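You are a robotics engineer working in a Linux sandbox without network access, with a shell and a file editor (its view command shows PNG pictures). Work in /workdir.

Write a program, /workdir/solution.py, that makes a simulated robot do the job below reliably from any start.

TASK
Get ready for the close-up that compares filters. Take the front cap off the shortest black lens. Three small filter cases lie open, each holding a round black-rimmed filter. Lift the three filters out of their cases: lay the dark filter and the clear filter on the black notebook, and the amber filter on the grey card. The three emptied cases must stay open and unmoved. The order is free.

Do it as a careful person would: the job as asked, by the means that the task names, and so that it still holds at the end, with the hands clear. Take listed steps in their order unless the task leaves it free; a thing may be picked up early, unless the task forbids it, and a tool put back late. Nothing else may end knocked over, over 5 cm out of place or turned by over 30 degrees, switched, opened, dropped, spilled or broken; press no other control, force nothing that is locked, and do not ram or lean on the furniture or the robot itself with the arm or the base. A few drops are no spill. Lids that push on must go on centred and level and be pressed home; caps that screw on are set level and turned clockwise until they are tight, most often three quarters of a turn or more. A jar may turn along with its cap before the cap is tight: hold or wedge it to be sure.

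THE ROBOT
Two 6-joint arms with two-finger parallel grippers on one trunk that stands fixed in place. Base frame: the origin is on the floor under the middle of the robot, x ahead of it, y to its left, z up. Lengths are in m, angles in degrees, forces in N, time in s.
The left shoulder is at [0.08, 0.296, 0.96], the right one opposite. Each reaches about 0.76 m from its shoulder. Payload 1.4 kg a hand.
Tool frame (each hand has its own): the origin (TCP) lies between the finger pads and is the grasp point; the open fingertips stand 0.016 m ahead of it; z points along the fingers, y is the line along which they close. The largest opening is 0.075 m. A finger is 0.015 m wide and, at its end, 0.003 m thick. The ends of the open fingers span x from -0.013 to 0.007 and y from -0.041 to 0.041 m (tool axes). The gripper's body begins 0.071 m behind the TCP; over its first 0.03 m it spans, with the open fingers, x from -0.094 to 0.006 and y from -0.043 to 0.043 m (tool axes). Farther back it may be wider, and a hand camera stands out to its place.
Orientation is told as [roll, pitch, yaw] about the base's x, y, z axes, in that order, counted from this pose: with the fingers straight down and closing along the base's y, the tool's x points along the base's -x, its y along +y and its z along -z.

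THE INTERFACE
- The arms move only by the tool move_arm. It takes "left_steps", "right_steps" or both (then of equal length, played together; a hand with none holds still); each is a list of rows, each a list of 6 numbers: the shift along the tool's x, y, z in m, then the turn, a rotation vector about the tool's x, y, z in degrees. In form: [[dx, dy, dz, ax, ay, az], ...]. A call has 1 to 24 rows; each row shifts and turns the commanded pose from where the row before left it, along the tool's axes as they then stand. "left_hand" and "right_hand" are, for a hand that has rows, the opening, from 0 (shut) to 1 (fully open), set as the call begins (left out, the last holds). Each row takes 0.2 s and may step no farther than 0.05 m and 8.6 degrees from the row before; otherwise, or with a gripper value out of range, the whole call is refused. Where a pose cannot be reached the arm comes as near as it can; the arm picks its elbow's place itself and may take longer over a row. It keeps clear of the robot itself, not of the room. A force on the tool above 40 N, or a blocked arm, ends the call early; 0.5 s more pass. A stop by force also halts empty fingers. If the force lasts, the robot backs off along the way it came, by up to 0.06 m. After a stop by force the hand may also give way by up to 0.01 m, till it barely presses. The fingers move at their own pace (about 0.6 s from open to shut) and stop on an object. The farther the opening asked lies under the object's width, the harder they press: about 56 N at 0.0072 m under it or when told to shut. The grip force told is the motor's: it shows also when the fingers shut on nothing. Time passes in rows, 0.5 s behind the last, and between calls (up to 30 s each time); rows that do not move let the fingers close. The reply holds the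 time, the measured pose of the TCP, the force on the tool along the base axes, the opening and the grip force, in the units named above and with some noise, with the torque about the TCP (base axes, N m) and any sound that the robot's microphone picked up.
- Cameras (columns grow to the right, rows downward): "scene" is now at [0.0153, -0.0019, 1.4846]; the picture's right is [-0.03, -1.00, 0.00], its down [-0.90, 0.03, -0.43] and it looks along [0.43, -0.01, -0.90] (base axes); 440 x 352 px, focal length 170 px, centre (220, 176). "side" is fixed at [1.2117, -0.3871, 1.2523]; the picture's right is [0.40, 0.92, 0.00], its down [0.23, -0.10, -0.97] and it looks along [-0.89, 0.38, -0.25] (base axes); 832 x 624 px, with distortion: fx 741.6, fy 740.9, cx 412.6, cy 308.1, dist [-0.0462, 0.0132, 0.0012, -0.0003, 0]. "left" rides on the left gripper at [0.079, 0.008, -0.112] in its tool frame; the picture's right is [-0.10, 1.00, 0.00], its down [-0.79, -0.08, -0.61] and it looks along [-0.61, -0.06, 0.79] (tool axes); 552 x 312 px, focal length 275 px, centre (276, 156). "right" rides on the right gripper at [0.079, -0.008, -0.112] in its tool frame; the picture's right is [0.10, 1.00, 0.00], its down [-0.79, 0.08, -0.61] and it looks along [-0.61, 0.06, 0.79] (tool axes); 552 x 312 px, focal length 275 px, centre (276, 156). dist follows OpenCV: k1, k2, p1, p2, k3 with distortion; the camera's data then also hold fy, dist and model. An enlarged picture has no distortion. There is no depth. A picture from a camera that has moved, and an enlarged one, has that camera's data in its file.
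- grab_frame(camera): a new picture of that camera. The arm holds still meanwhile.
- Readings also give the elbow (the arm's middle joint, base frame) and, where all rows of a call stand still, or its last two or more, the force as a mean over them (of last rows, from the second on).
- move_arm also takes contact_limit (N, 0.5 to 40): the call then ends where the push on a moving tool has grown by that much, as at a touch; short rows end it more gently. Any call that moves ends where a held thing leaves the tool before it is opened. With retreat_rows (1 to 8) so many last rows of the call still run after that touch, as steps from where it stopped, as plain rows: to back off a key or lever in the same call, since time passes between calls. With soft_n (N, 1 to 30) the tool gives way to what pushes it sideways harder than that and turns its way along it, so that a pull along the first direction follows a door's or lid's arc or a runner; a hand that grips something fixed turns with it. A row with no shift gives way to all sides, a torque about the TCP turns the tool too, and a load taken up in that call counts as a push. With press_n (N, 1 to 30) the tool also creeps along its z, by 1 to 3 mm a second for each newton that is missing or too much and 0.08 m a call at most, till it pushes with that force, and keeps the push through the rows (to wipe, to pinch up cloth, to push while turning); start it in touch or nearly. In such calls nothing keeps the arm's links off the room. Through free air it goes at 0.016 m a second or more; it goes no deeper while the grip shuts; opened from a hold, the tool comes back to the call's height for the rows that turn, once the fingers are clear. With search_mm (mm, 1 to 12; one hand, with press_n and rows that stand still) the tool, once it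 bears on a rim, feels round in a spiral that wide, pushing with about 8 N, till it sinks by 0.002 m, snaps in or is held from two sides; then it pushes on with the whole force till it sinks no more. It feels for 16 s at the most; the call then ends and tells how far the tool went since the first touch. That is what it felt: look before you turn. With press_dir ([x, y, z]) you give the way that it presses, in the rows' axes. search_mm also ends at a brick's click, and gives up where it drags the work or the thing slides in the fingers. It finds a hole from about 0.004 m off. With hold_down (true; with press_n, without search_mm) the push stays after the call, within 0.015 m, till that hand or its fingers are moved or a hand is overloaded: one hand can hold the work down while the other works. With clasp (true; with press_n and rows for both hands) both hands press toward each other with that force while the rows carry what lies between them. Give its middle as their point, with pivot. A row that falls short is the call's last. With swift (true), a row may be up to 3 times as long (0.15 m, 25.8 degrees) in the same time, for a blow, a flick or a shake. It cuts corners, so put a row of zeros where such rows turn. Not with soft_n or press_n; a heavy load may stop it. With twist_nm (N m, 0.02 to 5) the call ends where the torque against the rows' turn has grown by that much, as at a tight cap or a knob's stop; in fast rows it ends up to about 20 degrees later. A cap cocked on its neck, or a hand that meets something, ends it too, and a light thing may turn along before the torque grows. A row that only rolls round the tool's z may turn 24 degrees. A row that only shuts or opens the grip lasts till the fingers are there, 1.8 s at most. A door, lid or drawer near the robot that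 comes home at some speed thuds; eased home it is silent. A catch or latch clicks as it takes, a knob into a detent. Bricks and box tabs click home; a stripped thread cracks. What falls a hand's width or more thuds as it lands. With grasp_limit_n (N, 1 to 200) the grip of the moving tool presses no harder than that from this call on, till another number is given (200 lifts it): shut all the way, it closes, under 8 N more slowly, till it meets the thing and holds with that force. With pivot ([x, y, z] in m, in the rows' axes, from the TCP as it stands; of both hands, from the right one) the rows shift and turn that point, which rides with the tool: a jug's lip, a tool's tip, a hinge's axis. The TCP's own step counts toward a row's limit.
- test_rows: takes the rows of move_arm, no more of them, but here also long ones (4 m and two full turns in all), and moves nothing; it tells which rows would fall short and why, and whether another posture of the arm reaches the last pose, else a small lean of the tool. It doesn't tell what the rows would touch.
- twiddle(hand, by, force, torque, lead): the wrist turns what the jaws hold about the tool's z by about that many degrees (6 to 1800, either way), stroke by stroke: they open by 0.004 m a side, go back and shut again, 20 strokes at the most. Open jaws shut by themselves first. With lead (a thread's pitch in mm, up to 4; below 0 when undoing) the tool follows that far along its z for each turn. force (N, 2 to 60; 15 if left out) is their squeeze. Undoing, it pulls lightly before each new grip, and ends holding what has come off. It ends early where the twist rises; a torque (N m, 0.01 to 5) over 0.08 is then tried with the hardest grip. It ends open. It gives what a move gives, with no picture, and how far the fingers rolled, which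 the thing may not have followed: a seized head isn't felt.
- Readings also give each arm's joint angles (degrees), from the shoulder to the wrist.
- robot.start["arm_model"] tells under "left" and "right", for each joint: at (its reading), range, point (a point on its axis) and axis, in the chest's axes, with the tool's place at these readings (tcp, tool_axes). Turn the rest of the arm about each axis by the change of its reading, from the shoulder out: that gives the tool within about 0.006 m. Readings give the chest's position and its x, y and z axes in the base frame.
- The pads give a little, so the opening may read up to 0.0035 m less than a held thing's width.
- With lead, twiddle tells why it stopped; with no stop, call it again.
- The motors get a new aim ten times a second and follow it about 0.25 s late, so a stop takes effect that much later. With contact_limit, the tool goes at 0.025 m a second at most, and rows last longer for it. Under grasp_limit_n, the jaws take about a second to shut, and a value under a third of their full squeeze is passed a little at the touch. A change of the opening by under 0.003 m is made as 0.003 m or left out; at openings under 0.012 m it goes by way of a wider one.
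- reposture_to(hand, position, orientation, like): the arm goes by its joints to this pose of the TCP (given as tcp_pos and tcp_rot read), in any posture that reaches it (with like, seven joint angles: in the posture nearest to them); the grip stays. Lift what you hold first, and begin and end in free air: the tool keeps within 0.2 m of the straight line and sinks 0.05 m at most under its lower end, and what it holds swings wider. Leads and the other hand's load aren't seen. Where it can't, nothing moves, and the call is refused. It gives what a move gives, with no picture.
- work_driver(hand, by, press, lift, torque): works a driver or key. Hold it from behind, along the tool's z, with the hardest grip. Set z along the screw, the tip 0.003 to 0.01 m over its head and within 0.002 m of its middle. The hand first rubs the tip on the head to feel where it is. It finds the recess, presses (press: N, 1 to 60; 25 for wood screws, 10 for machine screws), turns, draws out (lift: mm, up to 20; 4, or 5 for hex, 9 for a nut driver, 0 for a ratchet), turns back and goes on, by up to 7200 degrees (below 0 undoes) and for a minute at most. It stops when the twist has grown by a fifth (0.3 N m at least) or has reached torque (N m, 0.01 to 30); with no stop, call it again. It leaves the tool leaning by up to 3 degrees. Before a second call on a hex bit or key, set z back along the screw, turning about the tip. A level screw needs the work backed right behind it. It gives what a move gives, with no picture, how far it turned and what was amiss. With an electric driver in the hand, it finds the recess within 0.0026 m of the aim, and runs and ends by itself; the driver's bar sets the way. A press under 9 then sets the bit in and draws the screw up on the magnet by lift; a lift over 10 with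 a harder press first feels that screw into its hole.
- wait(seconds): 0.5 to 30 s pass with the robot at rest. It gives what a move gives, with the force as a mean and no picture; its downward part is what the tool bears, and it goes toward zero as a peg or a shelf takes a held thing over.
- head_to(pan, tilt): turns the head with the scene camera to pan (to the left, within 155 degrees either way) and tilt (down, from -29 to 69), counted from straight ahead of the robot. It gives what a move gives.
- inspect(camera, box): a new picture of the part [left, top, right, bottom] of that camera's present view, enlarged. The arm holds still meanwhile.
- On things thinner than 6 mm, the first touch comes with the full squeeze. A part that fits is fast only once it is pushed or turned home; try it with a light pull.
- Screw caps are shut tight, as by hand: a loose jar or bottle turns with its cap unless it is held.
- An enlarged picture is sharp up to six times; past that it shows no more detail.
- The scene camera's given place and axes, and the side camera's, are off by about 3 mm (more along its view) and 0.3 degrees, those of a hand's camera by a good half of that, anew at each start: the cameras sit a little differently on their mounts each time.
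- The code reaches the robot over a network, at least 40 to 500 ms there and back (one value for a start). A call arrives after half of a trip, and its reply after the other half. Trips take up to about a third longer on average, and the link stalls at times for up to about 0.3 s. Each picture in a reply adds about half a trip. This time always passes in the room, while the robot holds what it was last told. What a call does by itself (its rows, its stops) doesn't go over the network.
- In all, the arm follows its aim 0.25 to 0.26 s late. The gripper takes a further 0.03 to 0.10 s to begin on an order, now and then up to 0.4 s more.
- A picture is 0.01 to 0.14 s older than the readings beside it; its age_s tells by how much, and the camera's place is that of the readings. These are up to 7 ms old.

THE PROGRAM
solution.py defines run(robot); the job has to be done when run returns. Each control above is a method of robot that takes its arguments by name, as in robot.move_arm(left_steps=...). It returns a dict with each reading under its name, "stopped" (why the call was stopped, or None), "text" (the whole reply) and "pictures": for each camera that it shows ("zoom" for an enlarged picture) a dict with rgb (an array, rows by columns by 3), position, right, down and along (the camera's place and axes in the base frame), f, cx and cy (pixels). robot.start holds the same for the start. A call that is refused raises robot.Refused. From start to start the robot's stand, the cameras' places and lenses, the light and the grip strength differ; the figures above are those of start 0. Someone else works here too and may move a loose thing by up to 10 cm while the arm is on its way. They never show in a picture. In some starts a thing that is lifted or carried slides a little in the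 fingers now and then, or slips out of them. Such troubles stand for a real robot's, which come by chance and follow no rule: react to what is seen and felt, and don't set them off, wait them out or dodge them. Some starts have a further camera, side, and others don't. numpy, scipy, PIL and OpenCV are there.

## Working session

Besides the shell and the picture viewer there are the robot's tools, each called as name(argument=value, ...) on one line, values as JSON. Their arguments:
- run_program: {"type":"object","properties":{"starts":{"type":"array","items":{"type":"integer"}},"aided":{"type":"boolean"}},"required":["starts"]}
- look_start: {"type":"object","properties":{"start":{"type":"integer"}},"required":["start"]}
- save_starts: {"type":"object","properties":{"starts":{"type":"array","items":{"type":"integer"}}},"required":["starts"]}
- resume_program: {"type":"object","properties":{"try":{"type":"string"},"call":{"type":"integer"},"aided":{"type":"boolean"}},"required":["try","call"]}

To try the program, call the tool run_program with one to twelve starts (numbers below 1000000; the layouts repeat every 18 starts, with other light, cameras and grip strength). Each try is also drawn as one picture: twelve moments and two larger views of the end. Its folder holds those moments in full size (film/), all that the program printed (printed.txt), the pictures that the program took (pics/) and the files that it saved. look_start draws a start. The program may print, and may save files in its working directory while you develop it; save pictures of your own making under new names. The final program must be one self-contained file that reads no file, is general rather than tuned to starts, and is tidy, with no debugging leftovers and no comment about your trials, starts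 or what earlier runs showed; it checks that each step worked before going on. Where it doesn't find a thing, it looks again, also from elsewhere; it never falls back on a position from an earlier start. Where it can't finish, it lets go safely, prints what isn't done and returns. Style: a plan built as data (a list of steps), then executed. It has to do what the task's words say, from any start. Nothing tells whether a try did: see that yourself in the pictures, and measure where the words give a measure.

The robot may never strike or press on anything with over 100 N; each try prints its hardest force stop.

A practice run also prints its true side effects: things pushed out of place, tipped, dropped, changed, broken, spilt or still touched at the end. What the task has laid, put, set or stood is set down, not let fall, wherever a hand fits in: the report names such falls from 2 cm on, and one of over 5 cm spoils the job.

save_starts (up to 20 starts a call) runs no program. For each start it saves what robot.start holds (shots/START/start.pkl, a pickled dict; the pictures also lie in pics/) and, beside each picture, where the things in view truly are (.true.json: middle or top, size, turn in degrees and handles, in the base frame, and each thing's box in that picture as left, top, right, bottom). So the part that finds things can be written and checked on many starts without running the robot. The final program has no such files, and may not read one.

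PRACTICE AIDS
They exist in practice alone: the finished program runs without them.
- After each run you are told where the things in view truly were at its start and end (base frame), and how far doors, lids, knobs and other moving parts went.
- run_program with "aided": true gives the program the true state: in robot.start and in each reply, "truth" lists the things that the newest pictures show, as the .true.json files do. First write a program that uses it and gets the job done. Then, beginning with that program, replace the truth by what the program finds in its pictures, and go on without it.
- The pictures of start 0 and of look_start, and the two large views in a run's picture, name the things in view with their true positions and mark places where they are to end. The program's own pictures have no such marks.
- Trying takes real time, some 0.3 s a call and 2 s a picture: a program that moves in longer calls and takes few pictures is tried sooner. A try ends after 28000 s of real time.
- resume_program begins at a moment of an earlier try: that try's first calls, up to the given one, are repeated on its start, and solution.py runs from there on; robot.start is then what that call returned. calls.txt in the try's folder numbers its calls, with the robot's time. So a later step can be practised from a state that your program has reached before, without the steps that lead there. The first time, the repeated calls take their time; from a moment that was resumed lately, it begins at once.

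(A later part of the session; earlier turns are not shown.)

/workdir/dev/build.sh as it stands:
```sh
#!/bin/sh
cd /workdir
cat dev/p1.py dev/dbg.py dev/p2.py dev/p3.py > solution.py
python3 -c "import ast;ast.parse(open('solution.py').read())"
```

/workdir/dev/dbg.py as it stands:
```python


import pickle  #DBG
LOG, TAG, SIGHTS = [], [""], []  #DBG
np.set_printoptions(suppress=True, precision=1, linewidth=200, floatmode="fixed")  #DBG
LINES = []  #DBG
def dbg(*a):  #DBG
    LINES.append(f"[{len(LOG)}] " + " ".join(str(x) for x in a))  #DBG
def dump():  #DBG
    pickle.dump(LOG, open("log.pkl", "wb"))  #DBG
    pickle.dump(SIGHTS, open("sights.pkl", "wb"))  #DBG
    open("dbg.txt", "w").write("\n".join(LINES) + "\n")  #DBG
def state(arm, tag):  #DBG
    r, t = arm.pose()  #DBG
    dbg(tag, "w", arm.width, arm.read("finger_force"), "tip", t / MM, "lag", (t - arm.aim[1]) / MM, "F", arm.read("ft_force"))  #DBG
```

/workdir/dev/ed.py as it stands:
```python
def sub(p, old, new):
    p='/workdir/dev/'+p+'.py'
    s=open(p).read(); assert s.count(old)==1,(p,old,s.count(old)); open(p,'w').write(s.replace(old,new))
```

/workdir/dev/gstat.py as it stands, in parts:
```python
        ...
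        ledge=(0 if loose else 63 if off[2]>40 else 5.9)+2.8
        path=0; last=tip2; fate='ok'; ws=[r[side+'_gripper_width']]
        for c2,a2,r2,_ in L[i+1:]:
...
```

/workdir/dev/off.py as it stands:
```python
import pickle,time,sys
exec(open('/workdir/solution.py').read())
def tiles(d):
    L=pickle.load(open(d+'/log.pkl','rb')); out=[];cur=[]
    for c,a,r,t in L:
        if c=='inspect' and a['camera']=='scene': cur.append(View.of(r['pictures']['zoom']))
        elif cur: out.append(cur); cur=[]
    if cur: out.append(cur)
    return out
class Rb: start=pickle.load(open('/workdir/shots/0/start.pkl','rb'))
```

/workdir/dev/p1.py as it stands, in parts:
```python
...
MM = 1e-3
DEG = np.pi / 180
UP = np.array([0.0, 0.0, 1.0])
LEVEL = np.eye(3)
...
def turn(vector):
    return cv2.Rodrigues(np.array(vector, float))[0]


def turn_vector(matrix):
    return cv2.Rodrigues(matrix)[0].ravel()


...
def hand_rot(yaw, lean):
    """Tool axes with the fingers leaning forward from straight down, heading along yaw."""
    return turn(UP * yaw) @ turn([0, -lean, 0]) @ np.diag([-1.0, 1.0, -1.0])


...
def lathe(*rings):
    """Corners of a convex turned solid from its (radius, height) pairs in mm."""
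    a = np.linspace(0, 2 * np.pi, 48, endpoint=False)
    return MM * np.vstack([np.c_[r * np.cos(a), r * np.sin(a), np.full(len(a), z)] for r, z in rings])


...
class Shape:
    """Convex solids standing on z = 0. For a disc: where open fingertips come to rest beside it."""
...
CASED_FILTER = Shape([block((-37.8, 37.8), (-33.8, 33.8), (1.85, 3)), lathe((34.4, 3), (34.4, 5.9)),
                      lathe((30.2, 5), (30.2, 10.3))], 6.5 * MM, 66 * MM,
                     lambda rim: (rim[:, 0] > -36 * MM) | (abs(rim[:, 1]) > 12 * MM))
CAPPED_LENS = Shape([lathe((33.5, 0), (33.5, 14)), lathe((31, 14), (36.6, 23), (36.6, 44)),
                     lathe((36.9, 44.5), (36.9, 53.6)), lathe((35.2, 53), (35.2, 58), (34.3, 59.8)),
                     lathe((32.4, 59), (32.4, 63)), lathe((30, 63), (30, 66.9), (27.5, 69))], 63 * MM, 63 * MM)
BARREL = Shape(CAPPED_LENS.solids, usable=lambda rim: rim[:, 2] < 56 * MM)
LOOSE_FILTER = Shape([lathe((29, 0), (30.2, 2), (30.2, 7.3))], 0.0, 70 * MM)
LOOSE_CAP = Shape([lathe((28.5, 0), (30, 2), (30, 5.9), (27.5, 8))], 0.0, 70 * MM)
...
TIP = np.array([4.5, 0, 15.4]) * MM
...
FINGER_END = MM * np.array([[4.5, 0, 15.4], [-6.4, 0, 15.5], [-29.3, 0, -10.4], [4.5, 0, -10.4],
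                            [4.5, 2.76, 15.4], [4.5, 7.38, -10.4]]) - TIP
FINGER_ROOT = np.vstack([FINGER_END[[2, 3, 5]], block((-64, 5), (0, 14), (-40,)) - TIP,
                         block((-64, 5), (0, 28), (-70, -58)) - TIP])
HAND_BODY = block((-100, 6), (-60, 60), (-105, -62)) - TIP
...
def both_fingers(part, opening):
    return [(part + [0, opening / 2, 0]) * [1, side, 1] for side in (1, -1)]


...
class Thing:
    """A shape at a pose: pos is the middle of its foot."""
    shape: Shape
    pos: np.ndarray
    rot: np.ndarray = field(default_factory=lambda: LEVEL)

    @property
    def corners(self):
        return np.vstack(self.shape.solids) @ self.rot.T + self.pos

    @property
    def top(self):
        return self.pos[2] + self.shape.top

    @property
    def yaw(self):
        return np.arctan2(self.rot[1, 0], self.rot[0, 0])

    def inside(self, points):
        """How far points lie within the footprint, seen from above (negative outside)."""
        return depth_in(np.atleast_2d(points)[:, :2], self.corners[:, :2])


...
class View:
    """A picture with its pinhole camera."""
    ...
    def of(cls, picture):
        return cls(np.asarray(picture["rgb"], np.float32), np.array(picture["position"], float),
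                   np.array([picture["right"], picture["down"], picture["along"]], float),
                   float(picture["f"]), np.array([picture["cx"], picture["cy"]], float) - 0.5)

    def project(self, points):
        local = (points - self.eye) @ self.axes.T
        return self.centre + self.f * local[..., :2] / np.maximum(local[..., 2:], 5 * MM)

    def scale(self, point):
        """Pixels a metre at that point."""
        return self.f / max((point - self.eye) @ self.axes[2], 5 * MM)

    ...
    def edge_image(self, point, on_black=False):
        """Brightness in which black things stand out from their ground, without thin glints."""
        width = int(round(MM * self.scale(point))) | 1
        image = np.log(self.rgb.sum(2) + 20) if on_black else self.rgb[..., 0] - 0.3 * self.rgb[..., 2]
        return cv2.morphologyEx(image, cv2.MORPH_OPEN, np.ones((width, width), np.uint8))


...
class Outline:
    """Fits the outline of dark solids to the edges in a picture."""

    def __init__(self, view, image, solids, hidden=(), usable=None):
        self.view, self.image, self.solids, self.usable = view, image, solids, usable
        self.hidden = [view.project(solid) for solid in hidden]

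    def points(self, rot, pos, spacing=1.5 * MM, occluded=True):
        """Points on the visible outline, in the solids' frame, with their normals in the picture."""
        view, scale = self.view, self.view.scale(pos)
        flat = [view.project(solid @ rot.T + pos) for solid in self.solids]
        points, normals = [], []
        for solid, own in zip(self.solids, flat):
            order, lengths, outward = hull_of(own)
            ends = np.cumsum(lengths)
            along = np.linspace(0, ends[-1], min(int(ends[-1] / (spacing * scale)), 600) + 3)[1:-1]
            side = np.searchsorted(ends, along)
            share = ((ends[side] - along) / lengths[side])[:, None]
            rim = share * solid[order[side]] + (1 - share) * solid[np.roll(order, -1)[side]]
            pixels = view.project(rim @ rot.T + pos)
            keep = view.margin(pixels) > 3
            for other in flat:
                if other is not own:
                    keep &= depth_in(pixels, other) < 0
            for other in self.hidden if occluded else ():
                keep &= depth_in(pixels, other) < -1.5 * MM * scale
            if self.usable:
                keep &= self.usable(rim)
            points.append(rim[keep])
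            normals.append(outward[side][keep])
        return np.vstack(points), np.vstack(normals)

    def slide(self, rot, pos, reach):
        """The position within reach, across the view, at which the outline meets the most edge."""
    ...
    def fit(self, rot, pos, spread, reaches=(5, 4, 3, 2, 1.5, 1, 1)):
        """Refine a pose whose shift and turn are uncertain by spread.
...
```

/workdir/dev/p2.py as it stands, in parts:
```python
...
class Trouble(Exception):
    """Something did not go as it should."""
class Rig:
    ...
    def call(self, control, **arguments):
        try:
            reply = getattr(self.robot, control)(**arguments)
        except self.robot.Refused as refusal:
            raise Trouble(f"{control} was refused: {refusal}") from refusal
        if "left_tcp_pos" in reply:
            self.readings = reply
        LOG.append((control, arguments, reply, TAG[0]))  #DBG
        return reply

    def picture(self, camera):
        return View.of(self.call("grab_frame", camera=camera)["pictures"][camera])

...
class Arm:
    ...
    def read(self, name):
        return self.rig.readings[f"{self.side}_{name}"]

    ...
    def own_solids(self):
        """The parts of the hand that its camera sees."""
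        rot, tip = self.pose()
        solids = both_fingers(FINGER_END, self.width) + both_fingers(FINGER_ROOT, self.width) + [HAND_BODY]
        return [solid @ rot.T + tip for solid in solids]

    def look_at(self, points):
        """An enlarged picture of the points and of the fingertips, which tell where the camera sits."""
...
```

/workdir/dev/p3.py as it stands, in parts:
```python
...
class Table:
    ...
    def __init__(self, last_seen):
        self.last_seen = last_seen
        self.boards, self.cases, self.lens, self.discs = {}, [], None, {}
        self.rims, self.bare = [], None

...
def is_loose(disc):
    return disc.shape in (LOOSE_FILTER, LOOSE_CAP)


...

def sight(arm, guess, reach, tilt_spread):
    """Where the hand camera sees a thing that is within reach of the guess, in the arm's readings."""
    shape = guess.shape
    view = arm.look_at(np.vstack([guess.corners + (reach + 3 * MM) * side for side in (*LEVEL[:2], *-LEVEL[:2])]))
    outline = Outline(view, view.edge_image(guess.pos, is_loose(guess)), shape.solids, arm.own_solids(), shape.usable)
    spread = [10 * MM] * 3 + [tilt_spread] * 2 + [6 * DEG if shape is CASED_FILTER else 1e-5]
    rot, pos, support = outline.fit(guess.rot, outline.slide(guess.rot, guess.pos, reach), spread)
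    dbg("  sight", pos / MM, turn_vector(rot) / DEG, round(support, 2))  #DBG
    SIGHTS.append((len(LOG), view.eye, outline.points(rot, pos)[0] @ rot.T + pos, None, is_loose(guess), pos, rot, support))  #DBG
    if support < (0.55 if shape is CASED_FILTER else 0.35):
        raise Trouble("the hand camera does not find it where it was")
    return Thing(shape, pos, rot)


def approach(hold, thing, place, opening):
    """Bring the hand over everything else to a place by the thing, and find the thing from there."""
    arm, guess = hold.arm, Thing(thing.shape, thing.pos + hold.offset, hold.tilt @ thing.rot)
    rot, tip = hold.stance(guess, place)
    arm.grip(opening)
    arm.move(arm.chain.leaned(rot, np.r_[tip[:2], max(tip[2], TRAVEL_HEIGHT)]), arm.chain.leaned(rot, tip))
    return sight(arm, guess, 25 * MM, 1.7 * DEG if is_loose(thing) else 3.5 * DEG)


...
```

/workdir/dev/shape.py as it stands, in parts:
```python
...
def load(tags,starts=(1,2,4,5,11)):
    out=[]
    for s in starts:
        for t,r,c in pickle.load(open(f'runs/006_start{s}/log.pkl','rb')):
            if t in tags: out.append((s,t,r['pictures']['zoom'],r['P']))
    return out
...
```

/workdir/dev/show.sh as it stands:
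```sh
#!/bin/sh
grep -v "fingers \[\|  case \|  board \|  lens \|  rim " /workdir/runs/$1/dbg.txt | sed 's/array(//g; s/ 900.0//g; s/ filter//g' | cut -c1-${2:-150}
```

```bash
cd /workdir; python dev/gstat.py 026_start5 026_start0 026_start4 026_start2; cat > dev/oor.py <<'E'
# where "out of reach" came: pose, joints and text
import sys,pickle,re
for d in sys.argv[1:]:
    L=pickle.load(open(f'/workdir/runs/{d}/log.pkl','rb'))
    for i,(c,a,r,t) in enumerate(L):
        if 'out of reach' in r.get('text',''):
            s='left' if 'left_steps' in a else 'right'
            print(d,i,s,len(a[s+'_steps']),r[s+'_tcp_pos'],r[s+'_tcp_rot'],r[s+'_joint angles'],[l[:230] for l in r['text'].split('\n') if 'reach' in l])
E
python dev/oor.py 026_start5 026_start4 026_start2; python - <<'E'
import pickle
s=pickle.load(open('/workdir/shots/0/start.pkl','rb'))
print(s['arm_model']['left']['range'], s['arm_model']['left']['at'])
E
```

```text
026.5  [ 54] r cased lean 24 a  -3.3 y -1.0 z  0.5 a*  -2.5 roll -0.1 shut [ 0.2 -0.1  0.2] F  7.9 58.8 ok 99cm
026.0  [ 20] l cased lean 10 a  -3.6 y -0.4 z  0.5 a*  -3.3 roll  0.1 shut [-0.5  0.1  1.8] F  6.7 59.2 LOST 78cm
026.0  [ 52] l cased lean 12 a  -4.0 y -1.4 z  1.0 a*  -3.1 roll -0.1 shut [-0.6  0.2 -0.3] F  5.8 59.2 LOST 23cm
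026.0  [ 77] r cased lean 16 a  -3.2 y  1.5 z -1.7 a*  -5.0 roll -0.4 shut [-0.2  0.5  0.4] F  7.0 62.3 LOST 3cm
026.0  [ 96] r cased lean 16 a  -4.1 y  0.0 z -1.1 a*  -5.2 roll  0.0 shut [ 0.1 -0.2  0.5] F  7.9 62.1 LOST 3cm
026.0  [114] r cased lean 16 a  -3.8 y -1.1 z  0.2 a*  -3.6 roll -0.3 shut [-0.1  0.1 -0.0] F  9.3 58.6 ok 101cm
026.4  [ 21] l cased lean 12 a  -5.1 y -0.0 z  2.7 a*  -2.6 roll  0.5 shut [ 0.9  0.1 -1.5] F  7.5 58.9 LOST 88cm
026.4  [ 55] l cased lean 12 a  -3.6 y -0.3 z  1.3 a*  -2.5 roll  0.3 shut [ 0.4 -0.0  0.1] F  7.4 59.3 58.1 LOST 17cm
026.2  [ 19] l cased lean 19 a  -0.8 y  1.5 z  3.7 a*   3.4 roll  0.5 shut [-0.0 -0.1  0.9] F  0.0 51.2 LOST 0cm
026.2  [ 36] l cased lean 20 a  -4.3 y  1.7 z  3.0 a*  -0.7 roll -0.2 shut [ 0.9 -0.3 -0.6] F  3.9 56.7 ok 0cm
026.2  [ 51] l cased lean 18 a  -5.0 y  1.3 z  1.7 a*  -3.1 roll  0.6 shut [-1.6  0.8  0.6] F  4.3 57.3 LOST 4cm
026.2  [ 72] l cased lean 20 a  -5.0 y -0.3 z  1.2 a*  -3.6 roll  0.2 shut [0.4 0.0 1.8] F  7.1 58.9 ok 9cm
026_start5 18 left 10 [0.5671, 0.3597, 0.9225] [3.3, -18.4, 45.6] [-5.1, 65.2, 0.0, 16.3, 86.5, 104.4, 39.5] ['left hand out of reach, approached as far as the arm can: row 4 (row 4: joint 4 at its end (1 is at the shoulder); short by 0.007 m and 1.0 degrees)']
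026_start5 33 left 11 [0.57, 0.2575, 0.954] [-4.2, -23.7, -43.1] [1.8, 61.6, 0.0, 16.5, 86.5, 71.3, -39.7] ['left hand out of reach, approached as far as the arm can: row 4 (row 4: joint 4 at its end (1 is at the shoulder); short by 0.005 m and 0.0 degrees)']
026_start4 66 right 15 [0.5022, -0.273, 0.9537] [-6.2, -11.2, -46.4] [3.9, 47.9, 0.0, 41.7, 88.0, 102.6, 50.6] ['right hand out of reach, approached as far as the arm can: row 9 (row 9: joint 4 at its end (1 is at the shoulder); short by 0.004 m and 1.0 degrees)']
026_start2 75 left 7 [0.5575, 0.2153, 0.9649] [-0.3, -20.7, -51.6] [8.2, 59.6, 0.0, 17.3, 87.9, 75.7, -41.6] ['left hand out of reach, approached as far as the arm can: row 5 (row 5: joint 4 at its end (1 is at the shoulder); short by 0.008 m and 1.0 degrees)']
026_start2 90 right 8 [0.5678, -0.2238, 0.9317] [2.5, -19.1, 43.3] [7.1, 63.3, 0.0, 18.1, 84.5, 76.8, -35.0] ['right hand out of reach, approached as far as the arm can: row 2 (row 2: joint 4 at its end (1 is at the shoulder); short by 0.004 m and 1.0 degrees)']
[[-148.0, 173.0], [-88.0, 118.0], [0.0, 0.0], [2.0, 175.0], [-88.0, 88.0], [2.0, 178.0], [-118.0, 118.0]] [10.99, 7.57, 0.0, 118.61, 53.39, 90.43, 11.08]
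```

```bash
cd /workdir; cat dev/ov.py; cat dev/mont2.py; cat dev/maps.py; dev/show.sh 014_start5 | grep -n "TROUBLE\|FETCH\|sight" | tail -32
```

```text
# overlay of logged sightings: python3 dev/ov.py RUN idx...
exec(open('/workdir/dev/off.py').read())
S=pickle.load(open(sys.argv[1]+'/sights.pkl','rb')); L=pickle.load(open(sys.argv[1]+'/log.pkl','rb'))
ims=[]
for k,eye,pts,nrm,on_black,pos,rot,sup in S:
    if str(k) not in sys.argv[2:] and sys.argv[2]!='all': continue
    v=View.of(L[k-1][2]['pictures']['zoom']); v.eye=eye
    im=np.ascontiguousarray((255*(v.rgb/255)**.6).astype(np.uint8)[...,::-1])
    for p in v.project(pts): cv2.circle(im,tuple(int(round(x)) for x in p),1,(0,0,255),-1)
    cv2.putText(im,f'{k} {sup:.2f}',(3,14),0,.5,(255,0,0),1); ims.append(im)
if len(ims)%2: ims.append(ims[0]*0)
cv2.imwrite('/tmp/m.png',np.vstack([np.hstack(ims[i:i+2]) for i in range(0,len(ims),2)]))
import cv2,numpy as np,sys,glob
d=sys.argv[1]; ims=[]; W=int(sys.argv[2]); n_col=1100//W
for n in sys.argv[3:]:
    f=glob.glob(f'{d}/pics/{int(n):03d}_*.png')[0]; a=cv2.imread(f); a=cv2.resize(a,(W,int(a.shape[0]*W/a.shape[1])),interpolation=cv2.INTER_AREA)
    b=(255*(a/255.)**0.65).astype(np.uint8); cv2.putText(b,n,(3,14),0,.5,(0,0,255),1); ims.append(b)
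rows=[]
for i in range(0,len(ims),n_col):
    p=ims[i:i+n_col]
    while len(p)<n_col: p.append(p[0]*0)
    h=max(x.shape[0] for x in p); rows.append(np.hstack([np.pad(x,((0,h-x.shape[0]),(0,0),(0,0))) for x in p]))
cv2.imwrite('/tmp/m.png',np.vstack(rows))
exec(open('/workdir/dev/off.py').read())
ms=tiles(sys.argv[1]); ims=[]
for k in sys.argv[2:]:
    M=TableMap(ms[int(k)],0.9); T=Table({}); T.add(M)
    im=np.ascontiguousarray((255*np.clip(M.rgb*[200,165,95]/255,0,1)**0.6).astype(np.uint8)); im[~M.known]//=2
    for t in T.things(): cv2.polylines(im,[cv2.convexHull(M.project(t.corners).astype(np.int32))],True,(255,0,0),1)
    for n,d in T.discs.items(): cv2.putText(im,n[:5],tuple(int(v) for v in M.project(d.pos)+[-20,-35]),0,.5,(0,120,255),1)
    ims.append(im[60:])
cv2.imwrite('/tmp/m.png',np.vstack(ims)[...,::-1])
print(' '.join(l[4:] for l in LINES))
68:[108]   sight [562.4 258.3 891.8] [-2.2  4.3  1.6] 0.81
76:[115]   sight [564.2 255.7 891.9] [-2.1  4.1  1.2] 0.82
79:[118] TROUBLE the left arm stopped: stopped in row 2 (left hand): the held thing left the tool; the commanded pose is now the measured one
81:[125] FETCH clear left 36 -25 [590.3  96.9 913.0]
82:[128]   sight [558.7 252.5 890.2] [-2.4  4.2  1.1] 0.56
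83:[130]   sight [558.9 254.8 891.7] [-2.3  4.1  1.0] 0.53
84:[130] TROUBLE the hand camera does not find it where it was
86:[137] FETCH clear left 36 -25 [590.3  96.9 913.0]
87:[140]   sight [558.4 251.0 889.6] [-2.4  4.3  0.9] 0.59
88:[142]   sight [556.9 253.3 895.7] [-4.4  4.8  5.3] 0.45
89:[142] TROUBLE the hand camera does not find it where it was
91:[149] FETCH clear left 36 -25 [590.3  96.9 913.0]
92:[152]   sight [559.3 251.6 889.9] [-2.4  4.1  0.9] 0.51
93:[152] TROUBLE the hand camera does not find it where it was
95:[159] FETCH dark left 28 27 [506.3  96.9 913.0]
96:[162]   sight [560.3 356.6 891.9] [-1.5  4.3  2.2] 0.88
97:[164]   sight [561.6 358.9 893.7] [-1.5  4.1  2.4] 0.82
99:[166]   sight [562.6 360.0 893.5] [-1.4  3.9  2.5] 0.85
107:[173]   sight [564.2 359.1 893.3] [-1.5  3.9  2.3] 0.93
109:[178]   sight [587.2 373.6 891.0] [-1.4  3.3 -6.5] 0.66
110:[180]   sight [590.7 374.5 892.6] [-2.2  3.1 -8.5] 0.88
112:[182]   sight [590.6 374.3 893.2] [-2.3  3.0 -8.6] 0.84
114:[184]   sight [590.4 374.4 893.3] [-2.2  3.0 -8.6] 0.89
121:[190]   sight [590.8 374.5 893.2] [-2.3  3.0 -8.6] 0.84
124:[194] TROUBLE the left arm stopped: stopped in row 18 (left hand): the held thing left the tool; the commanded pose is now the measured one
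126:[201] FETCH dark left 32 -43 [506.3  96.9 913.0]
127:[204]   sight [587.9 224.5 872.9] [-1.5  3.4  0.0] 0.35
128:[204] TROUBLE the hand camera does not find it where it was
130:[211] FETCH dark left 32 -43 [506.3  96.9 913.0]
131:[214]   sight [585.3 225.6 872.1] [-1.4  3.3  0.0] 0.37
132:[216]   sight [578.5 229.4 885.5] [-1.2  4.3  0.0] 0.29
133:[216] TROUBLE the hand camera does not find it where it was
```

```bash
cd /workdir; cat dev/off.py; python dev/ov.py runs/014_start5 108 128 130 142 204 216
```

```text
import pickle,time,sys
exec(open('/workdir/solution.py').read())
def tiles(d):
    L=pickle.load(open(d+'/log.pkl','rb')); out=[];cur=[]
    for c,a,r,t in L:
        if c=='inspect' and a['camera']=='scene': cur.append(View.of(r['pictures']['zoom']))
        elif cur: out.append(cur); cur=[]
    if cur: out.append(cur)
    return out
class Rb: start=pickle.load(open('/workdir/shots/0/start.pkl','rb'))
```

View /tmp/m.png

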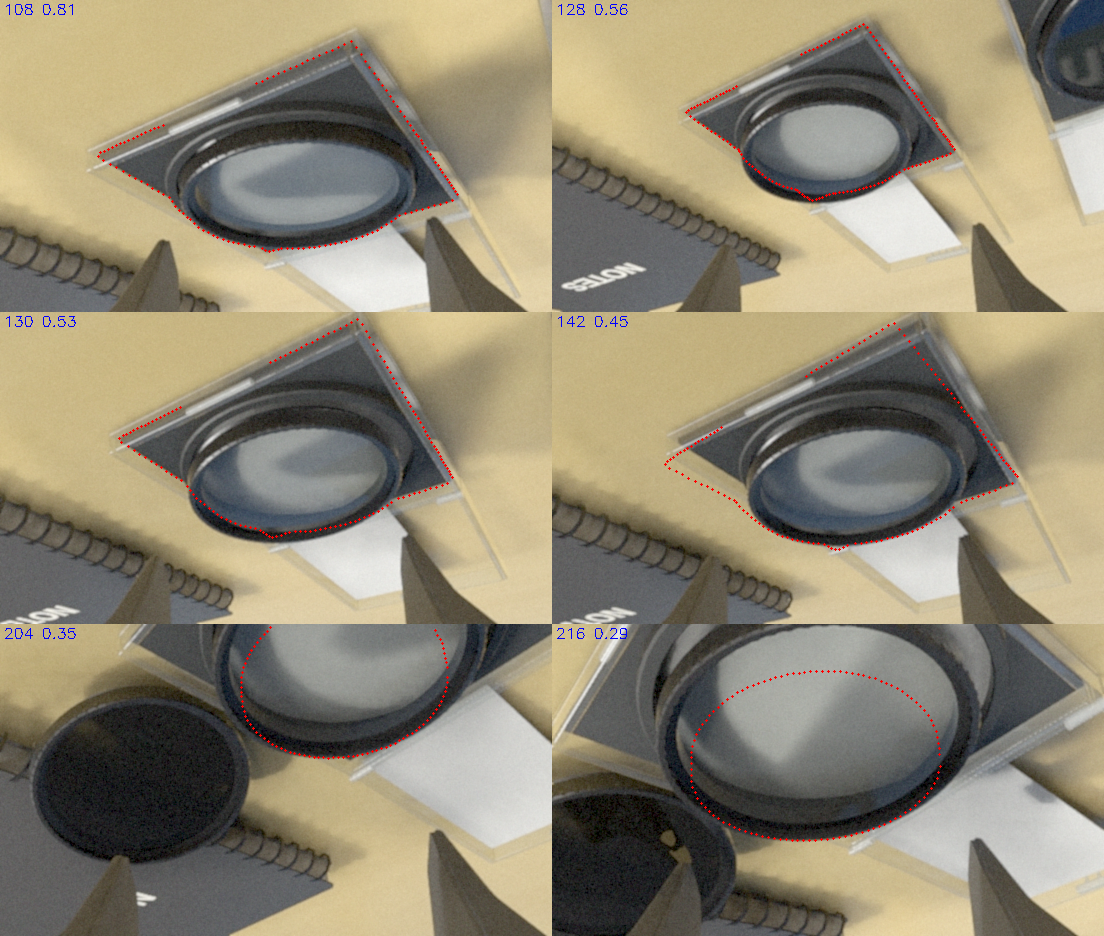

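```bash
cd /workdir; grep "SURVEY\|rim " runs/014_start5/dbg.txt | tail -12 | sed 's/array(//g' | cut -c1-260; python dev/maps.py runs/014_start5 -1
```

```text
[201]   rim 0.71 [564.0 190.0]
[201]   rim 0.55 [ 602.0 -140.0]
[201]   rim 0.52 [572.0 260.0]
[201]   rim 0.44 [ 532.0 -122.0]
[201] SURVEY {'dark filter': ([560.7, 188.8, 900.0]), True), 'clear filter': ([564.8, 259.4, 900.0]), False), 'amber filter': ([ 539.1, -338.8,  902.0]), True), 'front cap': ([497.1, -65.6, 900.0]), True)} {'notebook': ([548.3,  96.9, 900.0]), 0), 'grey card':
[211]   rim 1.31 [ 544.0 -342.0]
[211]   rim 1.07 [500.0 -66.0]
[211]   rim 0.72 [564.0 190.0]
[211]   rim 0.57 [ 602.0 -140.0]
[211]   rim 0.52 [572.0 260.0]
[211]   rim 0.44 [ 532.0 -122.0]
[211] SURVEY {'dark filter': ([560.7, 188.8, 900.0]), True), 'clear filter': ([564.8, 259.4, 900.0]), False), 'amber filter': ([ 539.1, -338.8,  902.0]), True), 'front cap': ([497.1, -65.6, 900.0]), True)} {'notebook': ([548.3,  96.9, 900.0]), 0), 'grey card':
  case 0.75   case 0.71   case 0.69   board notebook 0.77   board grey card 0.78   lens 0.74   lens 0.44   lens 0.19   rim 1.31 [ 544.0 -342.0]   rim 1.07 [500.0 -66.0]   rim 0.72 [564.0 190.0]   rim 0.57 [ 602.0 -140.0]   rim 0.52 [572.0 260.0]   rim 0.44 [ 532.0 -122.0]
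```

View /tmp/m.png

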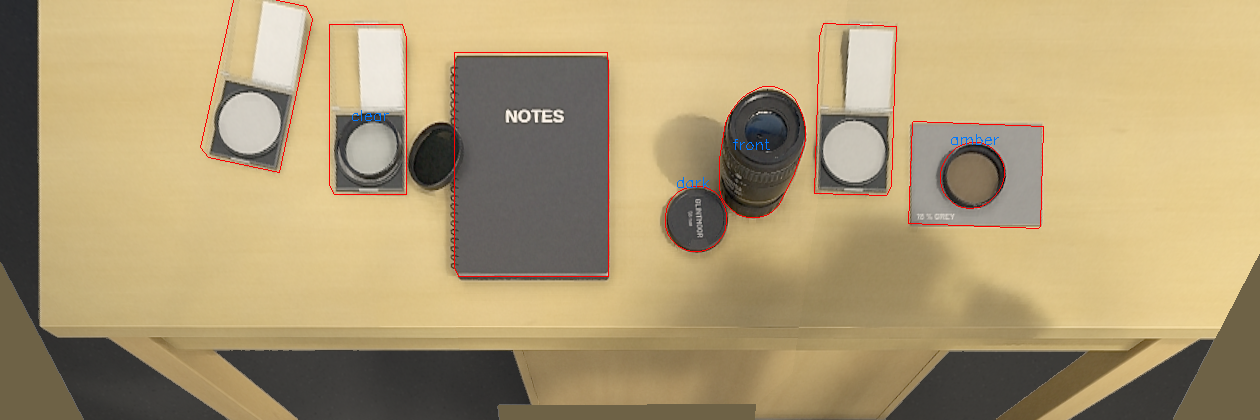

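```bash
cd /workdir; cat > dev/alone.py <<'E'
exec(open('/workdir/dev/off.py').read())
import glob
rng=np.random.default_rng(0)
def poseof(r,side):
    roll,pitch,yaw=np.array(r[side+'_tcp_rot'])*DEG
    R=turn(UP*yaw)@turn([0,pitch,0])@turn([roll,0,0])@hand_rot(0,0); return R,r[side+'_tcp_pos']+R@TIP
def solids(r,side):
    rot,tip=poseof(r,side); w=r[side+'_gripper_width']
    return [s@rot.T+tip for s in both_fingers(FINGER_END,w)+both_fingers(FINGER_ROOT,w)+[HAND_BODY]]
def sightings(d):
    S=pickle.load(open(d+'/sights.pkl','rb')); L=pickle.load(open(d+'/log.pkl','rb'))
    for k,eye,pts,_,loose,pos,rot,sup in S:
        side=L[k-1][1]['camera']; r=[l[2] for l in L[:k] if 'left_tcp_pos' in l[2]][-1]
        v=View.of(L[k-1][2]['pictures']['zoom']); v.eye=eye
        yield k,v,solids(r,side),poseof(r,side),loose,pos,rot,sup,pts
if __name__=='__main__':
  for d in sys.argv[1:]:
    E=[]
    for k,v,hid,(R,tip),loose,pos,rot,sup,pts in sightings(d):
        if loose or sup<0.7 or pts[:,2].max()-pos[2]>0.03: continue
        seat=pos+rot[:,2]*3*MM
        o=Outline(v,v.edge_image(seat,True),LOOSE_FILTER.solids,hid)
        g=seat+np.r_[rng.uniform(-5,5,2),rng.uniform(0,3)]*MM; gr=turn(np.r_[rng.uniform(-3,3,2),0]*DEG)@rot
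        r2,p2,s2=o.fit(gr,o.slide(gr,g,12*MM),[6*MM]*3+[5*DEG]*2+[1e-5])
        left=R[:,1]-rot[:,2]*(R[:,1]@rot[:,2]); left/=np.linalg.norm(left); F=np.c_[np.cross(left,rot[:,2]),left,rot[:,2]]
        E.append(np.r_[(p2+r2[:,2]*5*MM-seat-rot[:,2]*5*MM)@F/MM,(np.cross(rot[:,2],r2[:,2])@F)[:2]/DEG,s2*10])
    E=np.array(E); print(d,len(E),'med',np.median(E,0),'sd',E.std(0),'max',abs(E[:,:5]).max(0))
E
python dev/alone.py runs/026_start? runs/025_start? runs/024_start?
```

```text
runs/026_start0 23 med [-3.6  0.1  4.2  0.9  3.6  6.8] sd [3.1 1.0 3.0 2.4 3.0 0.9] max [7.4 2.6 8.9 5.3 6.9]
runs/026_start2 20 med [-1.8  0.0  1.8  0.6  1.4  6.5] sd [3.6 1.1 3.3 1.7 2.3 0.9] max [9.4 2.5 8.1 5.0 4.4]
runs/026_start4 10 med [-2.1  0.6  2.7  1.5  1.4  6.5] sd [3.0 1.0 2.7 2.7 2.6 0.7] max [7.3 2.2 8.5 5.1 6.6]
runs/026_start5 13 med [-0.7 -0.2  0.8 -0.0  1.0  6.5] sd [2.7 0.7 1.4 1.2 1.4 0.6] max [8.6 1.5 3.7 2.7 3.9]
runs/025_start1 13 med [-4.5 -0.5  3.7  1.0  3.1  7.3] sd [3.4 0.5 2.1 1.3 0.9 1.0] max [7.6 0.8 6.5 4.1 4.0]
runs/025_start3 12 med [-4.2  0.4  3.3  0.5  2.1  6.7] sd [4.0 1.1 3.3 1.7 1.8 0.7] max [6.0 3.1 5.4 4.6 4.0]
runs/025_start6 13 med [-4.7  0.1  4.1  0.9  3.2  6.7] sd [3.1 0.6 2.1 1.5 1.4 0.7] max [6.5 1.2 5.6 4.3 5.2]
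runs/024_start0 13 med [-4.9 -0.2  4.0  0.5  3.5  6.9] sd [2.0 0.4 1.7 0.8 1.0 0.6] max [6.6 0.8 5.6 1.8 3.9]
runs/024_start2 14 med [-4.7  0.4  3.4 -0.2  3.1  6.7] sd [4.4 0.5 2.9 1.0 1.4 0.5] max [8.7 1.4 7.6 1.6 5.0]
runs/024_start4 18 med [-4.4 -0.0  3.7  0.8  2.9  6.6] sd [2.5 0.6 2.4 1.1 2.1 1.0] max [9.7 1.2 9.5 3.3 5.9]
runs/024_start5 14 med [-2.8  0.1  1.6 -0.5  2.6  6.3] sd [3.6 0.5 2.8 1.3 2.6 0.5] max [5.9 1.3 4.8 2.9 4.1]
```

```bash
cd /workdir; cat > dev/raw.py <<'E'
# raw zooms of sightings: RUN:k ...
import pickle,sys,cv2,numpy as np
ims=[]
for a in sys.argv[1:]:
    d,k=a.split(':'); L=pickle.load(open('/workdir/runs/'+d+'/log.pkl','rb')); im=np.asarray(L[int(k)-1][2]['pictures']['zoom']['rgb'])
    im=np.ascontiguousarray((255*(im/255)**.55).astype(np.uint8)[...,::-1]); cv2.putText(im,a,(3,14),0,.5,(255,0,0),1); ims.append(im)
if len(ims)%2: ims.append(ims[0]*0)
cv2.imwrite('/tmp/m.png',np.vstack([np.hstack(ims[i:i+2]) for i in range(0,len(ims),2)]))
E
grep "sight" runs/026_start0/dbg.txt | cut -c1-8 | tr '\n' ' '; grep sight runs/025_start1/dbg.txt | cut -c1-8 | tr '\n' ' '; python - <<'E'
import pickle
for d in ['026_start0','025_start1']:
    print([ (s[0],s[4]) for s in pickle.load(open(f'/workdir/runs/{d}/sights.pkl','rb'))])
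E
```

```text
[12]   s [14]   s [20]   s [40]   s [42]   s [44]   s [46]   s [52]   s [64]   s [66]   s [68]   s [70]   s [77]   s [83]   s [85]   s [87]   s [89]   s [96]   s [102]    [104]    [106]    [108]    [114]    [12]   s [14]   s [16]   s [24]   s [60]   s [62]   s [64]   s [72]   s [107]    [109]    [111]    [113]    [115]    [121]    [(12, False), (14, False), (20, False), (40, False), (42, False), (44, False), (46, False), (52, False), (64, False), (66, False), (68, False), (70, False), (77, False), (83, False), (85, False), (87, False), (89, False), (96, False), (102, False), (104, False), (106, False), (108, False), (114, False)]
[(12, False), (14, False), (16, False), (24, False), (60, False), (62, False), (64, False), (72, False), (107, False), (109, False), (111, False), (113, False), (115, False), (121, False)]
```

```bash
cd /workdir; python dev/raw.py 026_start0:14 026_start0:46 026_start0:70 026_start0:77 025_start1:16 025_start1:115
```

```text
(no output)
```

View /tmp/m.png

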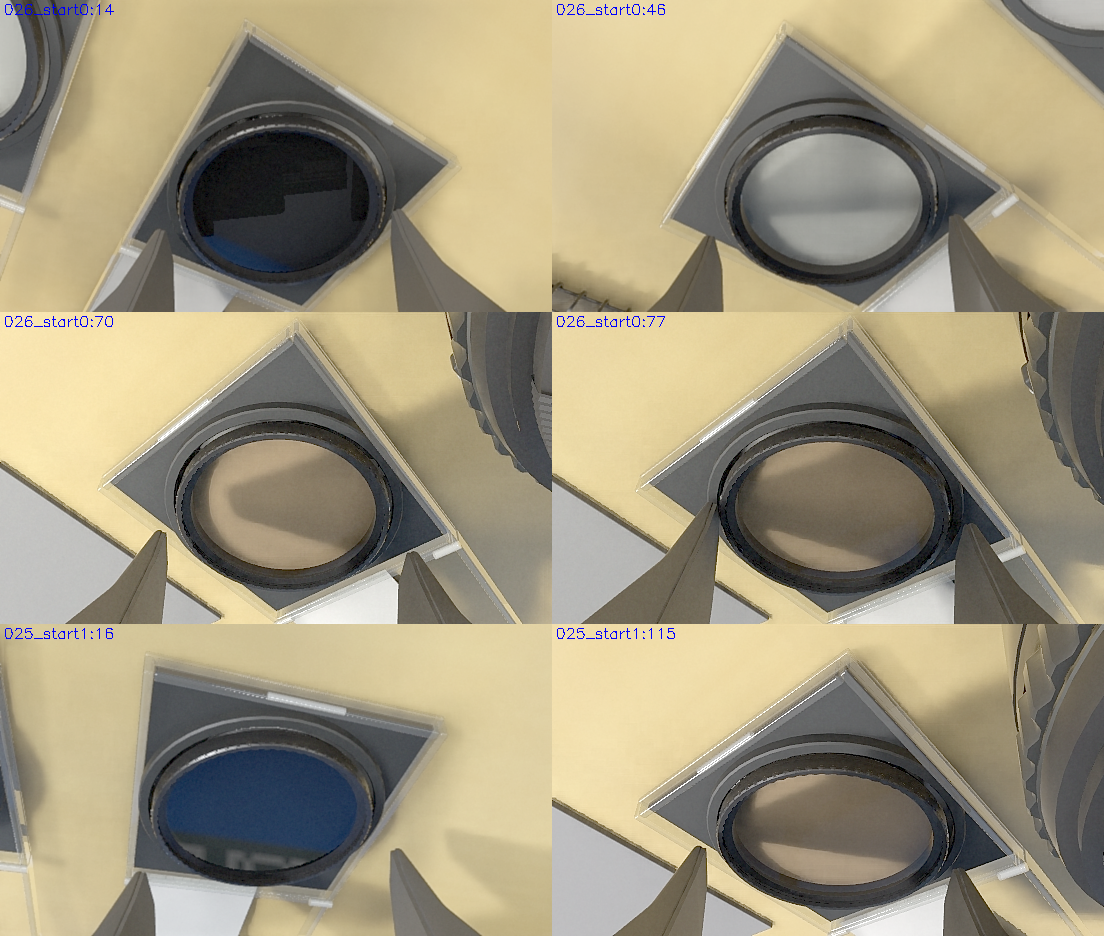

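```bash
cd /workdir/dev; python - <<'E'
from ed import sub
# shapes
sub('p1','''BARREL = Shape(CAPPED_LENS.solids, usable=lambda rim: rim[:, 2] < 56 * MM)
''','''BARREL = Shape(CAPPED_LENS.solids[:-1], usable=lambda rim: rim[:, 2] < 56 * MM)
EMPTY_CASE = Shape(CASED_FILTER.solids[:-1], usable=CASED_FILTER.usable)
FILLED = {EMPTY_CASE: CASED_FILTER, BARREL: CAPPED_LENS}
''')
sub('p1','''    """A shape at a pose: pos is the middle of its foot."""
    shape: Shape
    pos: np.ndarray
    rot: np.ndarray = field(default_factory=lambda: LEVEL)

    @property
    def corners(self):
        return np.vstack(self.shape.solids) @ self.rot.T + self.pos
''','''    """A shape at a pose: pos is the middle of its foot. A disc's seat is the case or lens under it."""
    shape: Shape
    pos: np.ndarray
    rot: np.ndarray = field(default_factory=lambda: LEVEL)
    seat: "Thing" = None

    def moved(self, swing, start, end):
        """The thing and its seat, turned about the point start, which then goes to end."""
        return Thing(self.shape, end + swing @ (self.pos - start), swing @ self.rot,
                     self.seat and self.seat.moved(swing, start, end))

    @property
    def corners(self):
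        return np.vstack(self.shape.solids) @ self.rot.T + self.pos

    @property
    def face(self):
        return self.pos + self.rot[:, 2] * self.shape.top
''')
sub('p1','''    def __init__(self, view, image, solids, hidden=(), usable=None):
        self.view, self.image, self.solids, self.usable = view, image, solids, usable
''','''    def __init__(self, view, image, solids, hidden=(), usable=None, riders=()):
        self.view, self.image, self.solids, self.usable, self.riders = view, image, solids, usable, riders
''')
sub('p1','''    """Fits the outline of dark solids to the edges in a picture."""
''','''    """Fits the outline of dark solids to the edges in a picture.

    Parts of it may be covered by hidden solids, which stay put, and by riders, which move with it.
    """
''')
sub('p1','''for solid in self.solids]
        points, normals = [], []''','''for solid in (*self.solids, *self.riders)]
        points, normals = [], []''')
old=open('p3.py').read()
a=old.index('def sight('); b=old.index('def approach(')
new='''def locate(view, fingers, guess, reach, spread, riders=()):
    """The thing at the pose within reach at which its outline fits the picture."""
    shape = guess.shape
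    outline = Outline(view, view.edge_image(guess.pos, is_loose(guess)), shape.solids, fingers, shape.usable, riders)
    square = shape in (CASED_FILTER, EMPTY_CASE)
    rot, pos, support = outline.fit(guess.rot, outline.slide(guess.rot, guess.pos, reach),
                                    [*spread, 6 * DEG if square else 1e-5])
    dbg("  sight", pos / MM, turn_vector(rot) / DEG, round(support, 2))  #DBG
    SIGHTS.append((len(LOG), view.eye, outline.points(rot, pos)[0] @ rot.T + pos, guess, is_loose(guess), pos, rot, support))  #DBG
    if support < (0.5 if square else 0.35):
        raise Trouble("the hand camera does not find it where it was")
    return Thing(shape, pos, rot, guess.seat)


def sight(arm, guess, reach, tilt_spread):
    """Where the hand camera sees a thing that is within reach of the guess, in the arm's readings.

    A disc on a seat takes its distance from the seat's larger outline. If it sits right in it,
    the two are one thing from then on.
    """
    corners = np.vstack([thing.corners for thing in (guess, guess.seat) if thing])
    view = arm.look_at(np.vstack([corners + (reach + 3 * MM) * side for side in (*LEVEL[:2], *-LEVEL[:2])]))
    return sight_in(view, arm.own_solids(), guess, reach, tilt_spread)


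def sight_in(view, fingers, guess, reach, tilt_spread):
    spread = [10 * MM] * 3 + [tilt_spread] * 2
    if guess.seat is None:
        return locate(view, fingers, guess, reach, spread)
    cover = (lathe((33, -1), (33, 9)) @ guess.rot.T + guess.pos - guess.seat.pos) @ guess.seat.rot
    seat = locate(view, fingers, guess.seat, reach, spread, [cover])
    guess = guess.moved(seat.rot @ guess.seat.rot.T, guess.seat.pos, seat.pos)
    disc = locate(view, fingers, guess, min(reach, 10 * MM), [4 * MM, 4 * MM, 0.3 * MM, 3 * DEG, 3 * DEG])
    filled = Thing(FILLED[seat.shape], seat.pos, seat.rot)
    astray = np.linalg.norm(view.project(disc.face) - view.project(filled.face)) / view.scale(disc.face)
    dbg("  astray", round(astray / MM, 1))  #DBG
    return filled if astray < 2 * MM else disc


'''
open('p3.py','w').write(old[:a]+new+old[b:])
E
./build.sh; cat > two.py <<'E'
exec(open('/workdir/dev/alone.py').read().split("if __name__")[0])
for d in sys.argv[1:]:
    A=[];P=[]
    for k,v,hid,(R,tip),loose,pos,rot,sup,pts in sightings(d):
        if loose or sup<0.7 or pts[:,2].max()-pos[2]>0.03: continue
        g=Thing(LOOSE_FILTER,pos+rot@[*rng.uniform(-3,3,2)*MM,6.3*MM],rot,Thing(EMPTY_CASE,pos,rot))
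        g=g.moved(turn(rng.uniform(-3,3,3)*DEG),pos,pos+rng.uniform(-8,8,3)*MM)
        try:
            s=sight_in(v,hid,g,25*MM,3.5*DEG); A.append(float(LINES[-1].split()[-1])); P.append(np.linalg.norm(SIGHTS[-2][5]-pos)/MM)
        except Trouble: A.append(99)
    print(d,np.sort(A),'pad',np.median(P).round(1),np.max(P).round(1))
E
cd ..; python dev/two.py runs/026_start? runs/025_start? runs/024_start?
```

```text
runs/026_start0 [0.2 0.2 0.3 0.3 0.3 0.4 0.4 0.4 0.4 0.5 0.6 0.6 0.7 0.9 0.9 0.9 0.9 1.0 1.0 1.8 2.5 2.5 2.6] pad 0.1 2.8
runs/026_start2 [ 0.4  0.5  0.5  0.6  0.6  0.6  0.7  0.9  1.0  1.1  1.2  1.2  1.3  1.3  1.3  1.7  1.9  1.9  3.9 99.0] pad 0.1 7.1
runs/026_start4 [0.3 0.5 0.6 0.8 0.9 0.9 1.0 2.3 2.7 3.5] pad 0.1 1.8
runs/026_start5 [0.3 0.4 0.4 0.4 0.5 0.6 0.7 0.8 1.0 1.0 1.3 1.4 1.9] pad 0.3 6.9
runs/025_start1 [0.2 0.2 0.5 0.5 0.5 0.9 0.9 0.9 0.9 1.3 1.9 2.2 2.3] pad 0.2 4.1
runs/025_start3 [0.3 0.3 0.4 0.7 0.9 1.0 1.0 1.1 1.5 1.8 2.2 3.5] pad 1.1 6.0
runs/025_start6 [0.5 0.5 0.6 0.7 0.9 0.9 0.9 1.0 1.2 1.2 1.5 1.8 2.0] pad 0.9 3.9
runs/024_start0 [0.3 0.5 0.6 0.6 1.0 1.0 1.0 1.0 1.2 1.9 2.1 2.1 3.1] pad 0.4 5.7
runs/024_start2 [0.2 0.3 0.3 0.4 0.4 0.6 1.0 1.2 1.2 1.3 1.5 1.5 1.7 4.0] pad 0.1 6.2
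runs/024_start4 [ 0.3  0.3  0.4  0.4  0.5  0.6  0.6  0.7  0.9  0.9  0.9  1.0  1.1  1.1  1.3  2.4  2.5 99.0] pad 0.8 5.0
runs/024_start5 [0.2 0.6 0.6 0.7 0.7 1.0 1.1 1.1 1.2 1.2 1.3 1.3 1.5 2.3] pad 0.4 4.8
```

```bash
cd /workdir; cat > dev/two.py <<'E'
exec(open('/workdir/dev/alone.py').read().split("if __name__")[0])
ims=[];AA=[]
for d in sys.argv[1:]:
    for k,v,hid,(R,tip),loose,pos,rot,sup,pts in sightings(d):
        if loose or sup<0.7 or pts[:,2].max()-pos[2]>0.03: continue
        g=Thing(LOOSE_FILTER,pos+rot@[*rng.uniform(-3,3,2)*MM,6.3*MM],rot,Thing(EMPTY_CASE,pos,rot))
        g=g.moved(turn(rng.uniform(-3,3,3)*DEG),pos,pos+rng.uniform(-8,8,3)*MM)
        n=len(SIGHTS)
        try:
            s=sight_in(v,hid,g,25*MM,3.5*DEG); a=float(LINES[-1].split()[-1])
        except Trouble: a=99
        p=np.linalg.norm(SIGHTS[n][5]-pos)/MM; AA.append((a,p))
        if a>2.4 or p>5.5:
            im=np.ascontiguousarray((255*(v.rgb/255)**.55).astype(np.uint8)[...,::-1])
            for s,c in zip(SIGHTS[n:],[(0,0,255),(0,255,0)]):
                for q in v.project(s[2]): cv2.circle(im,tuple(int(round(x)) for x in q),1,c,-1)
            cv2.putText(im,f'{d[5:]}:{k} a{a} p{p:.1f} s{SIGHTS[n][7]:.2f} {SIGHTS[-1][7]:.2f}',(3,14),0,.5,(255,0,0),1); ims.append(im)
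AA=np.array(AA); print(len(AA),'astray>2:',(AA[:,0]>2).sum(),'pad>2:',(AA[:,1]>2).sum(),'pad>4:',(AA[:,1]>4).sum())
ims=(ims[::max(1,len(ims)//6)]+[ims[0]*0]*6)[:6]
cv2.imwrite('/tmp/m.png',np.vstack([np.hstack(ims[i:i+2]) for i in range(0,len(ims),2)]))
E
python dev/two.py runs/026_start? runs/025_start? runs/024_start?
```

```text
163 astray>2: 20 pad>2: 38 pad>4: 15
```

View /tmp/m.png

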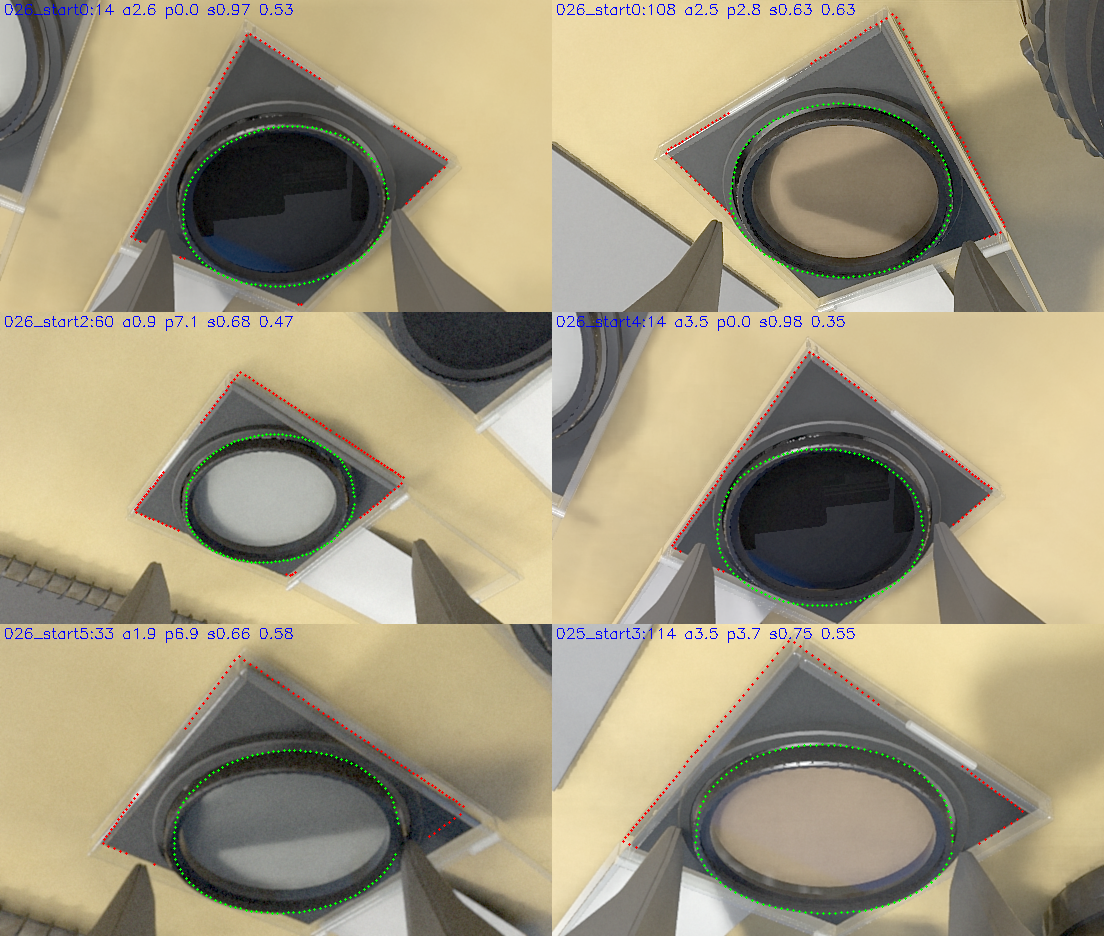

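```bash
cd /workdir/dev; python - <<'E'
from ed import sub
sub('p1','''    def fit(self, rot, pos, spread, reaches=(5, 4, 3, 2, 1.5, 1, 1)):
        """Refine a pose whose shift and turn are uncertain by spread.
''','''    def fit(self, rot, pos, spread, reaches, start=(0, 0, 0)):
        """Refine a pose whose shift and turn are uncertain by spread, beginning with the shift start.
''')
sub('p1','moved, support = np.zeros(6), 0.0','moved, support = np.r_[start, 0.0, 0.0, 0.0], 0.0')
sub('p1','''        return turn(moved[3:]) @ rot, pos + moved[:3], support
''','''        return turn(moved[3:]) @ rot, pos + moved[:3], support

    def search(self, rot, pos, spread, reach):
        """The best fit within reach. Shadows and glass draw edges side by side, so it begins at several."""
        rot, found, support = self.fit(rot, pos, spread, (5, 4, 3, 2, 1.5, 1, 1), self.slide(rot, pos, reach) - pos)
        ray = (found - self.view.eye) / np.linalg.norm(found - self.view.eye)
        nudges = np.vstack([2 * MM * self.view.axes[:2], 7 * MM * ray])
        return max([(rot, found, support)] + [self.fit(rot, pos, spread, (2.5, 2, 1.5, 1, 1), found - pos + nudge)
                                              for nudge in (*nudges, *-nudges)], key=lambda fit: fit[2])
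''')
sub('p3','''    rot, pos, support = outline.fit(guess.rot, outline.slide(guess.rot, guess.pos, reach),
                                    [*spread, 6 * DEG if square else 1e-5])
''','''    rot, pos, support = outline.search(guess.rot, guess.pos, [*spread, 6 * DEG if square else 1e-5], reach)
''')
E
./build.sh; cd ..; time python dev/two.py runs/026_start? runs/025_start? runs/024_start?
```

```text
163 astray>2: 14 pad>2: 29 pad>4: 14
real	0m32.096s
user	0m31.551s
sys	0m0.808s
```

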